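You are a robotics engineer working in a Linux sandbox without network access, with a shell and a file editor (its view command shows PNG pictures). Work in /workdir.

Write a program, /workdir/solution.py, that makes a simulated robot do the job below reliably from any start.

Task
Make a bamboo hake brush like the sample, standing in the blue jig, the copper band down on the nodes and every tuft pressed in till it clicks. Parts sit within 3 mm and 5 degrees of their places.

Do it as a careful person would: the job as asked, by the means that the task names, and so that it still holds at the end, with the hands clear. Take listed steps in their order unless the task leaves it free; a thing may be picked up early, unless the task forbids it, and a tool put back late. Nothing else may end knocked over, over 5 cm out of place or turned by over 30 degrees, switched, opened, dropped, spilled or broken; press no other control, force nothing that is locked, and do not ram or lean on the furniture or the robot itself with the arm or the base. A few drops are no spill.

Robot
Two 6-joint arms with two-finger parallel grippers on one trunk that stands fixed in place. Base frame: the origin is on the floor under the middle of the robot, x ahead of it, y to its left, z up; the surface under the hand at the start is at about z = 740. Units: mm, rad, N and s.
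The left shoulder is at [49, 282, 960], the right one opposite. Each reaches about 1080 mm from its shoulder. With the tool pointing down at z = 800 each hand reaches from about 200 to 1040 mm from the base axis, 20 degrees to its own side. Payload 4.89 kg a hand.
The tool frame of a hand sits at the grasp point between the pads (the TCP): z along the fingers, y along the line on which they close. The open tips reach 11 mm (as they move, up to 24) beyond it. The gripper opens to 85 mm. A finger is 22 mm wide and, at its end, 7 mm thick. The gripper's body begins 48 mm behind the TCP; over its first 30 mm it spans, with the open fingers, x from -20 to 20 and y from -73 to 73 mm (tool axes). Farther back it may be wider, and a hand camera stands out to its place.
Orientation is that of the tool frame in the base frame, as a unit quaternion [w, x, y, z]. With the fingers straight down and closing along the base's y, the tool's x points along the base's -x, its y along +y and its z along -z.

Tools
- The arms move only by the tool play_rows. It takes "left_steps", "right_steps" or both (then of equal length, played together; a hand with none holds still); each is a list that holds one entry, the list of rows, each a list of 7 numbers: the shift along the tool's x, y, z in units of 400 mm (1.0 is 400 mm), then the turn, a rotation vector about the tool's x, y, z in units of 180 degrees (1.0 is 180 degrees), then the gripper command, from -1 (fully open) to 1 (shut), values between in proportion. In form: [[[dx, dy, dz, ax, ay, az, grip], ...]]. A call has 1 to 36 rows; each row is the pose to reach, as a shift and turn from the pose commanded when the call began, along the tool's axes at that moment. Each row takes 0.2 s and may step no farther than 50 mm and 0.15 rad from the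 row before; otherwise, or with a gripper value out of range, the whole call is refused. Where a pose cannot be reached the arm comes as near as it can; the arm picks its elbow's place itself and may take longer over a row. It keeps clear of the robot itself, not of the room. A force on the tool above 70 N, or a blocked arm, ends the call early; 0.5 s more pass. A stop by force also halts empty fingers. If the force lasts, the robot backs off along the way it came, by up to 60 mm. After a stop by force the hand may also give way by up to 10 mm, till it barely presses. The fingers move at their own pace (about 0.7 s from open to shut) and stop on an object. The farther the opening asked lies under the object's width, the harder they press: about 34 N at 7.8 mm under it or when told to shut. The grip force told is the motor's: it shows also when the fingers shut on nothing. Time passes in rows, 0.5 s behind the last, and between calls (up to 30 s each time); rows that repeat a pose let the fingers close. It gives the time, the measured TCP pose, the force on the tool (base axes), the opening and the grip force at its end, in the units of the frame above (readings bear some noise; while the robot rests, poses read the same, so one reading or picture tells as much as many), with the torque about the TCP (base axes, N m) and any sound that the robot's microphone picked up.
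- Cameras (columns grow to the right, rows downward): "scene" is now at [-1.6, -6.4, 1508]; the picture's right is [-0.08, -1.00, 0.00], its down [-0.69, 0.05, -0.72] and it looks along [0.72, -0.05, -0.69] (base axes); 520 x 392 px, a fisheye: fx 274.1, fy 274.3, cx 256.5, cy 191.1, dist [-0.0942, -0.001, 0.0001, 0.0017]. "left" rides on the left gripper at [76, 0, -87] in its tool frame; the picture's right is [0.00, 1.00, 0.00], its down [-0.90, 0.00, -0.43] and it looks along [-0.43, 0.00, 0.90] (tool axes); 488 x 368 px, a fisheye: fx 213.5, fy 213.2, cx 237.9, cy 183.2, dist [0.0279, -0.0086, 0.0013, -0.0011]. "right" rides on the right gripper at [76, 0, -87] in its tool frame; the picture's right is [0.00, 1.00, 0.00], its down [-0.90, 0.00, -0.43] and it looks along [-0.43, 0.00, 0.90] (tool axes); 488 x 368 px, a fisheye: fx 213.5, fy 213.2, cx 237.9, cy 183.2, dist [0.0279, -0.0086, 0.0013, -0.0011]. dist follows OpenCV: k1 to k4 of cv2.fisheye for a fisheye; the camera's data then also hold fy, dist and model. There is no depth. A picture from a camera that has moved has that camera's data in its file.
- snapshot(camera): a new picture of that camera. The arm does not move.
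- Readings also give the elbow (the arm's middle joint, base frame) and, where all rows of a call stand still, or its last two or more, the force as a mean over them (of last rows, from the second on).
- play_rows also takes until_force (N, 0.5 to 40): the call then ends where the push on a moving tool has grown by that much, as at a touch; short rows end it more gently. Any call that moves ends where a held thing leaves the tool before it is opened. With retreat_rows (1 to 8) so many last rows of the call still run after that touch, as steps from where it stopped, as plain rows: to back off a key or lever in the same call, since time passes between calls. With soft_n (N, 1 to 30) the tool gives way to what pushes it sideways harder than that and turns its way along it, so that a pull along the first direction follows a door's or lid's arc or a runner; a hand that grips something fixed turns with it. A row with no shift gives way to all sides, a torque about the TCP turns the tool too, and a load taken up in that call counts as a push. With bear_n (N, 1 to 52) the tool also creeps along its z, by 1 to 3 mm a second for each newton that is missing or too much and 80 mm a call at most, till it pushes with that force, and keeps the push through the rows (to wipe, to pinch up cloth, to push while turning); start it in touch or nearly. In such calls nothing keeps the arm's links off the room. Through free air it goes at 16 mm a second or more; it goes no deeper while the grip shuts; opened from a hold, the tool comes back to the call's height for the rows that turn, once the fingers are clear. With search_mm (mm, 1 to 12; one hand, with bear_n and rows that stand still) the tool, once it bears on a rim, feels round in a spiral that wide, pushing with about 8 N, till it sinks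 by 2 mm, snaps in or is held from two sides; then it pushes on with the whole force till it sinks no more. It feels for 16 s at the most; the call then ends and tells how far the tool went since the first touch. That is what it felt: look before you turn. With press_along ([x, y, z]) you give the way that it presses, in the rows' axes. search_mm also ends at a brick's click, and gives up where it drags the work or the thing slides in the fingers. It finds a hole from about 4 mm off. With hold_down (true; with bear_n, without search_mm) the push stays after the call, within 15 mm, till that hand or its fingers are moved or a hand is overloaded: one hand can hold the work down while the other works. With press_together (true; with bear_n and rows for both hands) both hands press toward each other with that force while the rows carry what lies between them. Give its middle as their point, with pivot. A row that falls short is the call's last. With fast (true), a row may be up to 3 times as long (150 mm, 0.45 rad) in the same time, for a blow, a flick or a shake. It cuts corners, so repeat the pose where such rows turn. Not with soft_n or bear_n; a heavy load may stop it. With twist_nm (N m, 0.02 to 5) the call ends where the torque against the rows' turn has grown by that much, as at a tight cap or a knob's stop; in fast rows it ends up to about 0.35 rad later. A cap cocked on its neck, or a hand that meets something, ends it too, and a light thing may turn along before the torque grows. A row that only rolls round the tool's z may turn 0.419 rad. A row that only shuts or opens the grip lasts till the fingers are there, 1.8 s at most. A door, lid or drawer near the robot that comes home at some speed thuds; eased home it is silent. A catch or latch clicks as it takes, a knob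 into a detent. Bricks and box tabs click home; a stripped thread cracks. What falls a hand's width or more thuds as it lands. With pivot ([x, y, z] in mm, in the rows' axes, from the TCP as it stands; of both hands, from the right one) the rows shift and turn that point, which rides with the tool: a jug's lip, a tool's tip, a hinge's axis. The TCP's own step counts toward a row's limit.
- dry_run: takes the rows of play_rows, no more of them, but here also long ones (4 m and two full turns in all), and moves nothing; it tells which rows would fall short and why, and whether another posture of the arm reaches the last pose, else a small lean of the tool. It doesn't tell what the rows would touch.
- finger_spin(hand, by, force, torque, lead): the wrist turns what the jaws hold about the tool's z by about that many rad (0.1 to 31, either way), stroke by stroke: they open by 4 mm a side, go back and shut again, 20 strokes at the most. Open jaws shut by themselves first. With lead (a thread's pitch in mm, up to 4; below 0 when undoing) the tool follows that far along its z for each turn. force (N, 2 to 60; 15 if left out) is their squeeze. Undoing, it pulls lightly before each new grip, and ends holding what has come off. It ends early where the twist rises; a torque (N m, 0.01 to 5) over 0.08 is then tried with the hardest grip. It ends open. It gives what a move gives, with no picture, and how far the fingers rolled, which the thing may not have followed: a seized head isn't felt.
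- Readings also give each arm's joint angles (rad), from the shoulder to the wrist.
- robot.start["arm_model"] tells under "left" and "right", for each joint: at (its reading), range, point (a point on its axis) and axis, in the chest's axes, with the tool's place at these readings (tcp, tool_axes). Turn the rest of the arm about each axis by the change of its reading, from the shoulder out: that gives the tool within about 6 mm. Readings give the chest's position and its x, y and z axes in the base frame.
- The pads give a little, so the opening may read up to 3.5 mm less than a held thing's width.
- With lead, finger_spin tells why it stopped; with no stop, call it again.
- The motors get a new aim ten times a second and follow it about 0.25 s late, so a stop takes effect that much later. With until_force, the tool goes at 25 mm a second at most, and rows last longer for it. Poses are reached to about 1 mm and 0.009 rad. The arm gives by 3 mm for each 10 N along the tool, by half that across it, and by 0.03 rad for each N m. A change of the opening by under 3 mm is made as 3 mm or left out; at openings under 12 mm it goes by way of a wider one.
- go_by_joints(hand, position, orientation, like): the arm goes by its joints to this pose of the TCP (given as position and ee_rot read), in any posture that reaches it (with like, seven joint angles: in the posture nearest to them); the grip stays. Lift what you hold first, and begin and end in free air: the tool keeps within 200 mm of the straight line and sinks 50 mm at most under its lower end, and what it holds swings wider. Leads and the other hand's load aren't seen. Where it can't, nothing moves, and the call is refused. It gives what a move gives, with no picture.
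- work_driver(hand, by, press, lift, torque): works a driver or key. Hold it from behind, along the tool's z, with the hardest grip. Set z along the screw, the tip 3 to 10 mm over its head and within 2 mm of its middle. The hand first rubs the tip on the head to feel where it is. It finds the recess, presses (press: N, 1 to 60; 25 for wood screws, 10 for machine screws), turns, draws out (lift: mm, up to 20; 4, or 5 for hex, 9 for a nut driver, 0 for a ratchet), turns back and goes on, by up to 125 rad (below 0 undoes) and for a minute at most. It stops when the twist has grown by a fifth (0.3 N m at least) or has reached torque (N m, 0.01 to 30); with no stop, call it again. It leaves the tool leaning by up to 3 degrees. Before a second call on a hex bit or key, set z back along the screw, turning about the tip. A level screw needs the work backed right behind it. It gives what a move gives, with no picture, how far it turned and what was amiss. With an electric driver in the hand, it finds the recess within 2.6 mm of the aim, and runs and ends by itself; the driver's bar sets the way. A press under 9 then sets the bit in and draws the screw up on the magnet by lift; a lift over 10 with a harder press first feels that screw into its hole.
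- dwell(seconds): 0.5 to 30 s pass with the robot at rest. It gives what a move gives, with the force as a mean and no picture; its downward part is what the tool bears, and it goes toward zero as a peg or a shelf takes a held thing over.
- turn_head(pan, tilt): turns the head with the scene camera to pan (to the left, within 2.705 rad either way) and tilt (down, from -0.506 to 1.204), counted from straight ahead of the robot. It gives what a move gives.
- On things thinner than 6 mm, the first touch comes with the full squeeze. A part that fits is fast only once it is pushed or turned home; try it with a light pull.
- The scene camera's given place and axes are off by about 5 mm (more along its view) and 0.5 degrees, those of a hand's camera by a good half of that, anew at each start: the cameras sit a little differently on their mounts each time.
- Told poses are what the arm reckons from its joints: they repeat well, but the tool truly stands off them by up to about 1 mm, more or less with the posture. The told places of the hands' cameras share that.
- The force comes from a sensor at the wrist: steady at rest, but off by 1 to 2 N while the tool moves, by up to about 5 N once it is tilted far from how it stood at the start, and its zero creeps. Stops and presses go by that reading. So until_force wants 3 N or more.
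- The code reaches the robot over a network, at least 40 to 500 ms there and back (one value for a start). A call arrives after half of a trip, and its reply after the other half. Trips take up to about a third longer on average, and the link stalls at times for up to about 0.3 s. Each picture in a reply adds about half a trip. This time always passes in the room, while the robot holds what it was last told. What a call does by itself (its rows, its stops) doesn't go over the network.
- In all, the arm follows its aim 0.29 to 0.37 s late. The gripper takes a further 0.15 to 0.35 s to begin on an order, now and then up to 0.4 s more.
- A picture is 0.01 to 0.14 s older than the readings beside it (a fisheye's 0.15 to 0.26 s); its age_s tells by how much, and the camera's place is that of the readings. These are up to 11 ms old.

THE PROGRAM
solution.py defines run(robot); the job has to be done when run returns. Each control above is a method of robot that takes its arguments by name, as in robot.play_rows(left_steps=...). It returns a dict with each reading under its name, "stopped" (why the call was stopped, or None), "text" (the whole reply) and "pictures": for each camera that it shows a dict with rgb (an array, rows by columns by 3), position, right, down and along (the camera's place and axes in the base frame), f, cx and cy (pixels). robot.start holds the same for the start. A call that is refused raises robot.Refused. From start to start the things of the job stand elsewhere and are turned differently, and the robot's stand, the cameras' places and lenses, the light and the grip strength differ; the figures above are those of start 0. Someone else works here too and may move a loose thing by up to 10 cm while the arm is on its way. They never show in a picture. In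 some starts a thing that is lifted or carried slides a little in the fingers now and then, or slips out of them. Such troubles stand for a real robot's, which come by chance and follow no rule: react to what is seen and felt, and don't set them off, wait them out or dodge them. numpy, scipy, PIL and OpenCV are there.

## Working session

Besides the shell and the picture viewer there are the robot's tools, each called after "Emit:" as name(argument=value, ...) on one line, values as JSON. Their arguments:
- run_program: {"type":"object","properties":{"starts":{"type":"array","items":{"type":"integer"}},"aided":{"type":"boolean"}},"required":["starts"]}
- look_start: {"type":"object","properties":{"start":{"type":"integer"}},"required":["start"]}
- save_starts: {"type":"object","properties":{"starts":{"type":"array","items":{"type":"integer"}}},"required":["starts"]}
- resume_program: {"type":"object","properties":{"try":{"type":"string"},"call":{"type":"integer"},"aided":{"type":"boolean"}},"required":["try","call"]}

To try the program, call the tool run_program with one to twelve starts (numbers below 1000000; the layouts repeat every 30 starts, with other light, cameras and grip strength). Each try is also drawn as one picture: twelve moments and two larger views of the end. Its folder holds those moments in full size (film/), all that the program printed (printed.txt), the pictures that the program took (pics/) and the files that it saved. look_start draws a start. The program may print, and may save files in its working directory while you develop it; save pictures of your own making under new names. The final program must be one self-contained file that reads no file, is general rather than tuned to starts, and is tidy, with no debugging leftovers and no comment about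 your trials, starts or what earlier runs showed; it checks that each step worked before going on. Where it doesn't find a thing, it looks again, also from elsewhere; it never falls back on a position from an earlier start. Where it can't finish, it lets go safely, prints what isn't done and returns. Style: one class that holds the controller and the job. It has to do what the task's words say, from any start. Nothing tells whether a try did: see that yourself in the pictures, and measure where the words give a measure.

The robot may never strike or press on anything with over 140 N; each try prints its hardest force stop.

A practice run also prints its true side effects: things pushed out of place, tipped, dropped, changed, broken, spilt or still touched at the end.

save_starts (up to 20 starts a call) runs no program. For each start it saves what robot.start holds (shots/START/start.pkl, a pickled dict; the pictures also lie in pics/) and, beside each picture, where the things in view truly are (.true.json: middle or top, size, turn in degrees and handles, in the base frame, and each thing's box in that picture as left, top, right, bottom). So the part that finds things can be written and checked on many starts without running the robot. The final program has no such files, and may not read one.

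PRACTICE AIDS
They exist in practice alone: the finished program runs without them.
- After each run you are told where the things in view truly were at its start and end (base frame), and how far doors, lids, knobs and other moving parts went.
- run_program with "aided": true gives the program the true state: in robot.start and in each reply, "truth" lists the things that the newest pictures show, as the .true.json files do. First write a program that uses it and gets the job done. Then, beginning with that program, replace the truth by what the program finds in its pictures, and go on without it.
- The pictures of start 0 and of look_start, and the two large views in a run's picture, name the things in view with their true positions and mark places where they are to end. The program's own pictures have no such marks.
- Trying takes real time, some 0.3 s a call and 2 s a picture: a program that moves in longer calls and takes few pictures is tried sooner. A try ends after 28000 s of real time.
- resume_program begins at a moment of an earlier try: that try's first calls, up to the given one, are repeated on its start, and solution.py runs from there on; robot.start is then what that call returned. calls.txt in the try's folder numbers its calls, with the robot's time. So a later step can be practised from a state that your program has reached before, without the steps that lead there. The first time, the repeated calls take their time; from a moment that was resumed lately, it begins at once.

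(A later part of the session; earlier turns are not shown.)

Emit:
run_program(starts=[5,9,15,21,22,23,24,25,27,28], aided=true)

```text
start 5: the program ran to its end; ended at 653 s after 320 calls; force stops 0; side effects: none; picture: runs/018_start5/film.png
truly, at the start (base frame, mm): walnut butt bar middle [858.0, 223.0, 763.0], turned -167.0 degrees; bamboo pipe middle [660.0, 375.0, 813.0], turned -90.0 degrees; bamboo pipe middle [660.0, 327.0, 813.0], turned -90.0 degrees; bamboo pipe middle [660.0, 279.0, 813.0], turned -90.0 degrees; bamboo pipe middle [660.0, 231.0, 813.0], turned -90.0 degrees; bamboo pipe middle [660.0, 183.0, 813.0], turned -90.0 degrees; copper band middle [831.0, -131.0, 756.0], turned -61.0 degrees; goat hair tuft middle [602.0, -38.0, 773.0], turned 154.0 degrees; goat hair tuft middle [656.0, -344.0, 773.0], turned -94.0 degrees; goat hair tuft middle [628.0, -293.0, 773.0], turned -62.0 degrees; goat hair tuft middle [660.0, -257.0, 780.0], turned -90.0 degrees; goat hair tuft middle [647.0, -404.0, 773.0], turned 35.0 degrees; iron brush jig middle [700.0, 35.0, 762.0], turned -90.0 degrees; brush parts board middle [700.0, 35.0, 758.0], turned -90.0 degrees; bamboo sample brush middle [820.0, -270.0, 835.0], turned -90.0 degrees
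truly, at the end (base frame, mm): walnut butt bar middle [700.0, 35.0, 777.0], turned -90.0 degrees; bamboo pipe middle [700.0, 67.0, 827.0], turned -134.0 degrees; bamboo pipe middle [700.0, 51.0, 827.0], turned -106.0 degrees; bamboo pipe middle [700.0, 34.0, 827.0], turned -105.0 degrees; bamboo pipe middle [700.0, 18.0, 827.0], turned -105.0 degrees; bamboo pipe middle [700.0, 2.0, 827.0], turned -74.0 degrees; copper band middle [699.0, 35.0, 845.0], turned -90.0 degrees; goat hair tuft middle [700.0, 67.0, 903.0], turned 156.0 degrees; goat hair tuft middle [700.0, 18.0, 903.0], turned -122.0 degrees; goat hair tuft middle [700.0, 34.0, 903.0], turned -62.0 degrees; goat hair tuft middle [699.0, 51.0, 903.0], turned -89.0 degrees; goat hair tuft middle [700.0, 2.0, 903.0], turned 72.0 degrees
Trouble: the part slipped out of the fingers.
Trouble: the left arm met something.
Trouble: the part slipped out of the fingers.
Trouble: the left arm met something.
Trouble: the part slipped out of the fingers.
Trouble: the part slipped out of the fingers.
The brush is made.

start 9: the program ran to its end; ended at 871 s after 367 calls; force stops 0; side effects: none; picture: runs/018_start9/film.png
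truly, at the start (base frame, mm): walnut butt bar middle [846.0, 130.0, 763.0], turned 165.0 degrees; bamboo pipe middle [660.0, 275.0, 813.0], turned -90.0 degrees; bamboo pipe middle [660.0, 227.0, 813.0], turned -90.0 degrees; bamboo pipe middle [660.0, 179.0, 813.0], turned -90.0 degrees; bamboo pipe middle [660.0, 131.0, 813.0], turned -90.0 degrees; bamboo pipe middle [660.0, 83.0, 813.0], turned -90.0 degrees; copper band middle [842.0, -96.0, 756.0], turned -86.0 degrees; goat hair tuft middle [568.0, -132.0, 773.0], turned 85.0 degrees; goat hair tuft middle [660.0, -261.0, 780.0], turned -90.0 degrees; goat hair tuft middle [647.0, -176.0, 773.0], turned 54.0 degrees; goat hair tuft middle [635.0, -435.0, 773.0], turned 1.0 degrees; goat hair tuft middle [660.0, -405.0, 780.0], turned -90.0 degrees; iron brush jig middle [700.0, -65.0, 762.0], turned -90.0 degrees; brush parts board middle [700.0, -65.0, 758.0], turned -90.0 degrees; bamboo sample brush middle [820.0, -370.0, 835.0], turned -90.0 degrees
truly, at the end (base frame, mm): walnut butt bar middle [700.0, -65.0, 777.0], turned 90.0 degrees; bamboo pipe middle [699.0, -48.0, 827.0], turned -91.0 degrees; bamboo pipe middle [700.0, -65.0, 827.0], turned -90.0 degrees; bamboo pipe middle [700.0, -81.0, 827.0], turned -90.0 degrees; bamboo pipe middle [700.0, -98.0, 827.0], turned -89.0 degrees; bamboo pipe middle [699.0, -32.0, 827.0], turned 46.0 degrees; copper band middle [699.0, -65.0, 846.0], turned 91.0 degrees; goat hair tuft middle [699.0, -48.0, 903.0], turned 83.0 degrees; goat hair tuft middle [700.0, -65.0, 903.0], turned -90.0 degrees; goat hair tuft middle [699.0, -32.0, 903.0], turned 3.0 degrees; goat hair tuft middle [701.0, -98.0, 903.0], turned 73.0 degrees; goat hair tuft middle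 [700.0, -81.0, 903.0], turned -90.0 degrees; yellow painting smock middle [739.0, 532.0, 772.0], its own corners (two of the hem, then the upper outer ends) [[734.0, 611.0, 741.0], [744.0, 539.0, 741.0], [641.0, 483.0, 741.0], [816.0, 587.0, 741.0]], the middle of its top edge [717.0, 449.0, 745.0], 20% lying open
Trouble: the part slipped out of the fingers.
Trouble: the part slipped out of the fingers.
Trouble: the part slipped out of the fingers.
Trouble: the pipe has slid in the fingers and needs a new grip.
Trouble: the band has slid in the fingers and needs a new grip.
Trouble: the part slipped out of the fingers.
Trouble: the part slipped out of the fingers.
Trouble: the fingers did not close on the tuft.
The brush is made.

start 15: the program ran to its end; ended at 732 s after 334 calls; force stops 0; side effects: none; picture: runs/018_start15/film.png
truly, at the start (base frame, mm): walnut butt bar middle [802.0, 73.0, 763.0], turned -62.0 degrees; bamboo pipe middle [610.0, 325.0, 813.0], turned -90.0 degrees; bamboo pipe middle [610.0, 277.0, 813.0], turned -90.0 degrees; bamboo pipe middle [610.0, 229.0, 813.0], turned -90.0 degrees; bamboo pipe middle [610.0, 181.0, 813.0], turned -90.0 degrees; bamboo pipe middle [610.0, 133.0, 813.0], turned -90.0 degrees; copper band middle [719.0, -207.0, 756.0], turned 3.0 degrees; goat hair tuft middle [597.0, -393.0, 773.0], turned -44.0 degrees; goat hair tuft middle [579.0, -426.0, 773.0], turned 131.0 degrees; goat hair tuft middle [580.0, -97.0, 773.0], turned -7.0 degrees; goat hair tuft middle [610.0, -307.0, 780.0], turned -90.0 degrees; goat hair tuft middle [610.0, -355.0, 780.0], turned -90.0 degrees; bamboo sample brush middle [770.0, -320.0, 835.0], turned -90.0 degrees; iron brush jig middle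 [650.0, -15.0, 762.0], turned -90.0 degrees; brush parts board middle [650.0, -15.0, 758.0], turned -90.0 degrees
truly, at the end (base frame, mm): walnut butt bar middle [650.0, -15.0, 777.0], turned -90.0 degrees; bamboo pipe middle [649.0, 1.0, 827.0], turned -89.0 degrees; bamboo pipe middle [649.0, -15.0, 827.0], turned -90.0 degrees; bamboo pipe middle [649.0, -32.0, 827.0], turned -69.0 degrees; bamboo pipe middle [649.0, -47.0, 827.0], turned -71.0 degrees; bamboo pipe middle [649.0, 18.0, 827.0], turned -136.0 degrees; copper band middle [650.0, -15.0, 846.0], turned 90.0 degrees; goat hair tuft middle [649.0, -15.0, 903.0], turned -45.0 degrees; goat hair tuft middle [649.0, -32.0, 903.0], turned 133.0 degrees; goat hair tuft middle [649.0, 18.0, 903.0], turned -9.0 degrees; goat hair tuft middle [650.0, 1.0, 903.0], turned -106.0 degrees; goat hair tuft middle [649.0, -47.0, 903.0], turned 135.0 degrees; yellow painting smock middle [689.0, 582.0, 772.0], its own corners (two of the hem, then the upper outer ends) [[684.0, 661.0, 741.0], [694.0, 589.0, 741.0], [591.0, 533.0, 741.0], [766.0, 637.0, 741.0]], the middle of its top edge [667.0, 499.0, 745.0], 20% lying open; bamboo sample brush middle [770.0, -320.0, 835.0], turned -90.0 degrees
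Trouble: the part slipped out of the fingers.
Trouble: the part slipped out of the fingers.
Trouble: the part slipped out of the fingers.
Trouble: the band has slid in the fingers and needs a new grip.
Trouble: the band is not where it was.
Trouble: the part slipped out of the fingers.
The brush is made.

start 21: the program ran to its end; ended at 607 s after 283 calls; force stops 0; side effects: none; picture: runs/018_start21/film.png
truly, at the start (base frame, mm): walnut butt bar middle [792.0, 20.0, 763.0], turned 88.0 degrees; bamboo pipe middle [610.0, 225.0, 813.0], turned -90.0 degrees; bamboo pipe middle [610.0, 177.0, 813.0], turned -90.0 degrees; bamboo pipe middle [610.0, 129.0, 813.0], turned -90.0 degrees; bamboo pipe middle [610.0, 81.0, 813.0], turned -90.0 degrees; bamboo pipe middle [610.0, 33.0, 813.0], turned -90.0 degrees; copper band middle [776.0, -214.0, 756.0], turned -146.0 degrees; goat hair tuft middle [527.0, -141.0, 773.0], turned 67.0 degrees; goat hair tuft middle [589.0, -140.0, 773.0], turned 11.0 degrees; goat hair tuft middle [610.0, -359.0, 780.0], turned -90.0 degrees; goat hair tuft middle [589.0, -541.0, 773.0], turned 172.0 degrees; goat hair tuft middle [579.0, -468.0, 773.0], turned 113.0 degrees; bamboo sample brush middle [770.0, -420.0, 835.0], turned -90.0 degrees; iron brush jig middle [650.0, -115.0, 762.0], turned -90.0 degrees; brush parts board middle [650.0, -115.0, 758.0], turned -90.0 degrees
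truly, at the end (base frame, mm): walnut butt bar middle [650.0, -115.0, 777.0], turned 90.0 degrees; bamboo pipe middle [651.0, -99.0, 827.0], turned -90.0 degrees; bamboo pipe middle [650.0, -115.0, 827.0], turned -90.0 degrees; bamboo pipe middle [650.0, -132.0, 827.0], turned -91.0 degrees; bamboo pipe middle [650.0, -149.0, 827.0], turned -90.0 degrees; bamboo pipe middle [651.0, -82.0, 827.0], turned -135.0 degrees; copper band middle [650.0, -116.0, 846.0], turned -91.0 degrees; goat hair tuft middle [650.0, -149.0, 903.0], turned -166.0 degrees; goat hair tuft middle [651.0, -82.0, 903.0], turned 10.0 degrees; goat hair tuft middle [651.0, -99.0, 903.0], turned -90.0 degrees; goat hair tuft middle [650.0, -132.0, 903.0], turned 110.0 degrees; goat hair tuft middle [650.0, -115.0, 903.0], turned 113.0 degrees; yellow painting smock middle [689.0, 482.0, 772.0], its own corners (two of the hem, then the upper outer ends) [[684.0, 561.0, 741.0], [694.0, 489.0, 741.0], [591.0, 433.0, 741.0], [766.0, 537.0, 741.0]], the middle of its top edge [667.0, 399.0, 745.0], 20% lying open; bamboo sample brush middle [770.0, -420.0, 835.0], turned -90.0 degrees
Trouble: the part slipped out of the fingers.
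Trouble: the part slipped out of the fingers.
Trouble: the part slipped out of the fingers.
The brush is made.

start 22: the program ran to its end; ended at 639 s after 274 calls; force stops 0; side effects: none; picture: runs/018_start22/film.png
truly, at the start (base frame, mm): walnut butt bar middle [818.0, 31.0, 763.0], turned -179.0 degrees; bamboo pipe middle [660.0, 225.0, 813.0], turned -90.0 degrees; bamboo pipe middle [660.0, 177.0, 813.0], turned -90.0 degrees; bamboo pipe middle [660.0, 129.0, 813.0], turned -90.0 degrees; bamboo pipe middle [660.0, 81.0, 813.0], turned -90.0 degrees; bamboo pipe middle [660.0, 33.0, 813.0], turned -90.0 degrees; copper band middle [854.0, -30.0, 756.0], turned -10.0 degrees; goat hair tuft middle [568.0, -139.0, 773.0], turned 168.0 degrees; goat hair tuft middle [625.0, -181.0, 773.0], turned 110.0 degrees; goat hair tuft middle [660.0, -359.0, 780.0], turned -90.0 degrees; goat hair tuft middle [654.0, -503.0, 773.0], turned 39.0 degrees; goat hair tuft middle [660.0, -455.0, 780.0], turned -90.0 degrees; bamboo sample brush middle [820.0, -420.0, 835.0], turned -90.0 degrees; yellow painting smock middle [739.0, 482.0, 772.0], its own corners (two of the hem, then the upper outer ends) [[734.0, 561.0, 741.0], [744.0, 489.0, 741.0], [641.0, 433.0, 741.0], [816.0, 537.0, 741.0]], the middle of its top edge [717.0, 399.0, 745.0], 20% lying open; iron brush jig middle [700.0, -115.0, 762.0], turned -90.0 degrees; brush parts board middle [700.0, -115.0, 758.0], turned -90.0 degrees
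truly, at the end (base frame, mm): walnut butt bar middle [700.0, -114.0, 777.0], turned -90.0 degrees; bamboo pipe middle [700.0, -81.0, 827.0], turned -90.0 degrees; bamboo pipe middle [700.0, -97.0, 827.0], turned -75.0 degrees; bamboo pipe middle [700.0, -114.0, 827.0], turned -71.0 degrees; bamboo pipe middle [700.0, -130.0, 827.0], turned -92.0 degrees; bamboo pipe middle [700.0, -147.0, 827.0], turned -90.0 degrees; copper band middle [700.0, -114.0, 846.0], turned -90.0 degrees; goat hair tuft middle [700.0, -81.0, 903.0], turned 167.0 degrees; goat hair tuft middle [700.0, -147.0, 903.0], turned 134.0 degrees; goat hair tuft middle [700.0, -97.0, 903.0], turned -90.0 degrees; goat hair tuft middle [700.0, -114.0, 903.0], turned 40.0 degrees; goat hair tuft middle [700.0, -131.0, 903.0], turned -79.0 degrees; yellow painting smock middle [739.0, 482.0, 772.0], its own corners (two of the hem, then the upper outer ends) [[734.0, 561.0, 741.0], [744.0, 489.0, 741.0], [641.0, 433.0, 741.0], [816.0, 537.0, 741.0]], the middle of its top edge [717.0, 399.0, 745.0], 20% lying open
Trouble: the part slipped out of the fingers.
Trouble: the part slipped out of the fingers.
Trouble: the part slipped out of the fingers.
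Trouble: the part slipped out of the fingers.
The brush is made.

start 23: the program ran to its end; ended at 639 s after 272 calls; force stops 0; side effects: none; picture: runs/018_start23/film.png
truly, at the start (base frame, mm): walnut butt bar middle [819.0, 114.0, 763.0], turned -40.0 degrees; bamboo pipe middle [610.0, 325.0, 813.0], turned -90.0 degrees; bamboo pipe middle [610.0, 277.0, 813.0], turned -90.0 degrees; bamboo pipe middle [610.0, 229.0, 813.0], turned -90.0 degrees; bamboo pipe middle [610.0, 181.0, 813.0], turned -90.0 degrees; bamboo pipe middle [610.0, 133.0, 813.0], turned -90.0 degrees; copper band middle [781.0, -158.0, 756.0], turned -40.0 degrees; goat hair tuft middle [573.0, -95.0, 773.0], turned -149.0 degrees; goat hair tuft middle [518.0, -56.0, 773.0], turned -157.0 degrees; goat hair tuft middle [610.0, -259.0, 780.0], turned -90.0 degrees; goat hair tuft middle [607.0, -126.0, 773.0], turned 140.0 degrees; goat hair tuft middle [605.0, -395.0, 773.0], turned 138.0 degrees; iron brush jig middle [650.0, -15.0, 762.0], turned -90.0 degrees; brush parts board middle [650.0, -15.0, 758.0], turned -90.0 degrees; bamboo sample brush middle [770.0, -320.0, 835.0], turned -90.0 degrees
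truly, at the end (base frame, mm): walnut butt bar middle [649.0, -15.0, 777.0], turned -90.0 degrees; bamboo pipe middle [649.0, 1.0, 827.0], turned -92.0 degrees; bamboo pipe middle [649.0, -16.0, 827.0], turned -91.0 degrees; bamboo pipe middle [649.0, -32.0, 827.0], turned -92.0 degrees; bamboo pipe middle [649.0, 17.0, 827.0], turned 44.0 degrees; bamboo pipe middle [650.0, -48.0, 827.0], turned -89.0 degrees; copper band middle [649.0, -15.0, 846.0], turned -90.0 degrees; goat hair tuft middle [649.0, 17.0, 903.0], turned -149.0 degrees; goat hair tuft middle [649.0, -16.0, 903.0], turned -159.0 degrees; goat hair tuft middle [650.0, -48.0, 903.0], turned 165.0 degrees; goat hair tuft middle [649.0, 1.0, 903.0], turned 137.0 degrees; goat hair tuft middle [649.0, -32.0, 903.0], turned 136.0 degrees; yellow painting smock middle [689.0, 582.0, 772.0], its own corners (two of the hem, then the upper outer ends) [[684.0, 661.0, 741.0], [694.0, 589.0, 741.0], [591.0, 533.0, 741.0], [766.0, 637.0, 741.0]], the middle of its top edge [667.0, 499.0, 745.0], 20% lying open; bamboo sample brush middle [770.0, -320.0, 835.0], turned -90.0 degrees
Trouble: the part slipped out of the fingers.
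Trouble: the part slipped out of the fingers.
Trouble: the part slipped out of the fingers.
The brush is made.

start 24: the program ran to its end; ended at 659 s after 314 calls; force stops 0; side effects: none; picture: runs/018_start24/film.png
truly, at the start (base frame, mm): walnut butt bar middle [868.0, -65.0, 763.0], turned -94.0 degrees; bamboo pipe middle [660.0, 275.0, 813.0], turned -90.0 degrees; bamboo pipe middle [660.0, 227.0, 813.0], turned -90.0 degrees; bamboo pipe middle [660.0, 179.0, 813.0], turned -90.0 degrees; bamboo pipe middle [660.0, 131.0, 813.0], turned -90.0 degrees; bamboo pipe middle [660.0, 83.0, 813.0], turned -90.0 degrees; copper band middle [800.0, -13.0, 756.0], turned -87.0 degrees; goat hair tuft middle [601.0, -90.0, 773.0], turned -2.0 degrees; goat hair tuft middle [657.0, -176.0, 773.0], turned -37.0 degrees; goat hair tuft middle [660.0, -309.0, 780.0], turned -90.0 degrees; goat hair tuft middle [628.0, -381.0, 773.0], turned -122.0 degrees; goat hair tuft middle [654.0, -462.0, 773.0], turned 98.0 degrees; bamboo sample brush middle [820.0, -370.0, 835.0], turned -90.0 degrees; iron brush jig middle [700.0, -65.0, 762.0], turned -90.0 degrees; brush parts board middle [700.0, -65.0, 758.0], turned -90.0 degrees; yellow painting smock middle [739.0, 532.0, 772.0], its own corners (two of the hem, then the upper outer ends) [[734.0, 611.0, 741.0], [744.0, 539.0, 741.0], [641.0, 483.0, 741.0], [816.0, 587.0, 741.0]], the middle of its top edge [717.0, 449.0, 745.0], 20% lying open
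truly, at the end (base frame, mm): walnut butt bar middle [700.0, -65.0, 777.0], turned -90.0 degrees; bamboo pipe middle [699.0, -49.0, 827.0], turned -90.0 degrees; bamboo pipe middle [700.0, -65.0, 827.0], turned -86.0 degrees; bamboo pipe middle [700.0, -82.0, 827.0], turned -90.0 degrees; bamboo pipe middle [700.0, -98.0, 827.0], turned -89.0 degrees; bamboo pipe middle [699.0, -33.0, 827.0], turned -27.0 degrees; copper band middle [700.0, -66.0, 846.0], turned -89.0 degrees; goat hair tuft middle [700.0, -82.0, 903.0], turned -32.0 degrees; goat hair tuft middle [699.0, -33.0, 903.0], turned -74.0 degrees; goat hair tuft middle [701.0, -98.0, 903.0], turned -165.0 degrees; goat hair tuft middle [700.0, -49.0, 903.0], turned -122.0 degrees; goat hair tuft middle [700.0, -66.0, 903.0], turned 103.0 degrees; yellow painting smock middle [739.0, 532.0, 772.0], its own corners (two of the hem, then the upper outer ends) [[734.0, 611.0, 741.0], [744.0, 539.0, 741.0], [641.0, 483.0, 741.0], [816.0, 587.0, 741.0]], the middle of its top edge [717.0, 449.0, 745.0], 20% lying open
Trouble: the part slipped out of the fingers.
Trouble: the part slipped out of the fingers.
Trouble: the part slipped out of the fingers.
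Trouble: the part slipped out of the fingers.
Trouble: a move was refused (row 1 steps farther than a row can; nothing moved).
The brush is made.

start 25: the program ran to its end; ended at 561 s after 248 calls; force stops 0; side effects: none; picture: runs/018_start25/film.png
truly, at the start (base frame, mm): walnut butt bar middle [796.0, 270.0, 763.0], turned 93.0 degrees; bamboo pipe middle [610.0, 425.0, 813.0], turned -90.0 degrees; bamboo pipe middle [610.0, 377.0, 813.0], turned -90.0 degrees; bamboo pipe middle [610.0, 329.0, 813.0], turned -90.0 degrees; bamboo pipe middle [610.0, 281.0, 813.0], turned -90.0 degrees; bamboo pipe middle [610.0, 233.0, 813.0], turned -90.0 degrees; copper band middle [737.0, -48.0, 756.0], turned 176.0 degrees; goat hair tuft middle [579.0, -275.0, 773.0], turned 85.0 degrees; goat hair tuft middle [562.0, 53.0, 773.0], turned -86.0 degrees; goat hair tuft middle [599.0, -8.0, 756.0], turned -177.0 degrees; goat hair tuft middle [610.0, -207.0, 780.0], turned -90.0 degrees; goat hair tuft middle [609.0, -335.0, 773.0], turned -177.0 degrees; iron brush jig middle [650.0, 85.0, 762.0], turned -90.0 degrees; bamboo sample brush middle [770.0, -220.0, 835.0], turned -90.0 degrees; brush parts board middle [650.0, 85.0, 758.0], turned -90.0 degrees; yellow painting smock middle [689.0, 682.0, 772.0], its own corners (two of the hem, then the upper outer ends) [[684.0, 761.0, 741.0], [694.0, 689.0, 741.0], [591.0, 633.0, 741.0], [766.0, 737.0, 741.0]], the middle of its top edge [667.0, 599.0, 745.0], 20% lying open
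truly, at the end (base frame, mm): walnut butt bar middle [650.0, 85.0, 777.0], turned 89.0 degrees; bamboo pipe middle [650.0, 101.0, 827.0], turned -93.0 degrees; bamboo pipe middle [650.0, 85.0, 827.0], turned -90.0 degrees; bamboo pipe middle [650.0, 118.0, 827.0], turned -20.0 degrees; bamboo pipe middle [650.0, 69.0, 827.0], turned -94.0 degrees; bamboo pipe middle [650.0, 52.0, 827.0], turned -87.0 degrees; copper band middle [650.0, 85.0, 846.0], turned 89.0 degrees; goat hair tuft middle [650.0, 69.0, 903.0], turned 77.0 degrees; goat hair tuft middle [650.0, 118.0, 903.0], turned -44.0 degrees; goat hair tuft middle [650.0, 101.0, 903.0], turned 166.0 degrees; goat hair tuft middle [650.0, 84.0, 903.0], turned -90.0 degrees; goat hair tuft middle [650.0, 53.0, 903.0], turned -173.0 degrees; yellow painting smock middle [689.0, 682.0, 772.0], its own corners (two of the hem, then the upper outer ends) [[684.0, 761.0, 741.0], [694.0, 689.0, 741.0], [591.0, 633.0, 741.0], [766.0, 737.0, 741.0]], the middle of its top edge [667.0, 599.0, 745.0], 20% lying open
Trouble: the part slipped out of the fingers.
Trouble: the part slipped out of the fingers.
The brush is made.

start 27: the program ran to its end; ended at 581 s after 270 calls; force stops 0; side effects: none; picture: runs/018_start27/film.png
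truly, at the start (base frame, mm): walnut butt bar middle [724.0, 89.0, 763.0], turned 90.0 degrees; bamboo pipe middle [610.0, 425.0, 813.0], turned -90.0 degrees; bamboo pipe middle [610.0, 377.0, 813.0], turned -90.0 degrees; bamboo pipe middle [610.0, 329.0, 813.0], turned -90.0 degrees; bamboo pipe middle [610.0, 281.0, 813.0], turned -90.0 degrees; bamboo pipe middle [610.0, 233.0, 813.0], turned -90.0 degrees; copper band middle [730.0, -99.0, 756.0], turned 83.0 degrees; goat hair tuft middle [564.0, 56.0, 773.0], turned 110.0 degrees; goat hair tuft middle [610.0, -111.0, 780.0], turned -90.0 degrees; goat hair tuft middle [576.0, -316.0, 773.0], turned -141.0 degrees; goat hair tuft middle [574.0, -235.0, 773.0], turned -123.0 degrees; goat hair tuft middle [610.0, -255.0, 780.0], turned -90.0 degrees; bamboo sample brush middle [770.0, -220.0, 835.0], turned -90.0 degrees; iron brush jig middle [650.0, 85.0, 762.0], turned -90.0 degrees; brush parts board middle [650.0, 85.0, 758.0], turned -90.0 degrees
truly, at the end (base frame, mm): walnut butt bar middle [650.0, 86.0, 777.0], turned 90.0 degrees; bamboo pipe middle [649.0, 102.0, 827.0], turned -90.0 degrees; bamboo pipe middle [649.0, 86.0, 827.0], turned -89.0 degrees; bamboo pipe middle [649.0, 119.0, 827.0], turned -52.0 degrees; bamboo pipe middle [649.0, 69.0, 827.0], turned -90.0 degrees; bamboo pipe middle [650.0, 53.0, 827.0], turned -90.0 degrees; copper band middle [649.0, 86.0, 846.0], turned 90.0 degrees; goat hair tuft middle [650.0, 119.0, 903.0], turned 157.0 degrees; goat hair tuft middle [649.0, 102.0, 903.0], turned -90.0 degrees; goat hair tuft middle [650.0, 54.0, 903.0], turned -121.0 degrees; goat hair tuft middle [649.0, 86.0, 903.0], turned -138.0 degrees; goat hair tuft middle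 [649.0, 69.0, 903.0], turned -90.0 degrees; yellow painting smock middle [689.0, 682.0, 772.0], its own corners (two of the hem, then the upper outer ends) [[684.0, 761.0, 741.0], [693.0, 689.0, 741.0], [591.0, 633.0, 741.0], [766.0, 737.0, 741.0]], the middle of its top edge [667.0, 599.0, 745.0], 20% lying open
Trouble: the part slipped out of the fingers.
Trouble: the part slipped out of the fingers.
Trouble: the part slipped out of the fingers.
Trouble: the part slipped out of the fingers.
The brush is made.

start 28: the program ran to its end; ended at 571 s after 268 calls; force stops 0; side effects: none; picture: runs/018_start28/film.png
truly, at the start (base frame, mm): walnut butt bar middle [769.0, -216.0, 763.0], turned -14.0 degrees; bamboo pipe middle [610.0, 275.0, 813.0], turned -90.0 degrees; bamboo pipe middle [610.0, 227.0, 813.0], turned -90.0 degrees; bamboo pipe middle [610.0, 179.0, 813.0], turned -90.0 degrees; bamboo pipe middle [610.0, 131.0, 813.0], turned -90.0 degrees; bamboo pipe middle [610.0, 83.0, 813.0], turned -90.0 degrees; copper band middle [664.0, -198.0, 756.0], turned 121.0 degrees; goat hair tuft middle [610.0, -213.0, 780.0], turned -90.0 degrees; goat hair tuft middle [610.0, -261.0, 780.0], turned -90.0 degrees; goat hair tuft middle [578.0, -133.0, 773.0], turned -116.0 degrees; goat hair tuft middle [610.0, -357.0, 780.0], turned -90.0 degrees; goat hair tuft middle [579.0, -452.0, 773.0], turned -142.0 degrees; bamboo sample brush middle [770.0, -370.0, 835.0], turned -90.0 degrees; iron brush jig middle [650.0, -65.0, 762.0], turned -90.0 degrees; brush parts board middle [650.0, -65.0, 758.0], turned -90.0 degrees
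truly, at the end (base frame, mm): walnut butt bar middle [650.0, -65.0, 777.0], turned -90.0 degrees; bamboo pipe middle [649.0, -33.0, 827.0], turned -92.0 degrees; bamboo pipe middle [649.0, -49.0, 827.0], turned -90.0 degrees; bamboo pipe middle [649.0, -66.0, 827.0], turned -90.0 degrees; bamboo pipe middle [650.0, -82.0, 827.0], turned -88.0 degrees; bamboo pipe middle [650.0, -98.0, 827.0], turned -90.0 degrees; copper band middle [649.0, -66.0, 846.0], turned 91.0 degrees; goat hair tuft middle [650.0, -98.0, 903.0], turned -75.0 degrees; goat hair tuft middle [649.0, -49.0, 903.0], turned -90.0 degrees; goat hair tuft middle [649.0, -33.0, 903.0], turned -104.0 degrees; goat hair tuft middle [649.0, -66.0, 903.0], turned -90.0 degrees; goat hair tuft middle [650.0, -82.0, 903.0], turned -137.0 degrees; yellow painting smock middle [689.0, 532.0, 772.0], its own corners (two of the hem, then the upper outer ends) [[684.0, 611.0, 741.0], [694.0, 539.0, 741.0], [591.0, 483.0, 741.0], [766.0, 587.0, 741.0]], the middle of its top edge [667.0, 449.0, 745.0], 20% lying open; bamboo sample brush middle [770.0, -370.0, 835.0], turned -90.0 degrees
Trouble: the part slipped out of the fingers.
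Trouble: the part slipped out of the fingers.
Trouble: the part slipped out of the fingers.
Trouble: the part slipped out of the fingers.
The brush is made.
```

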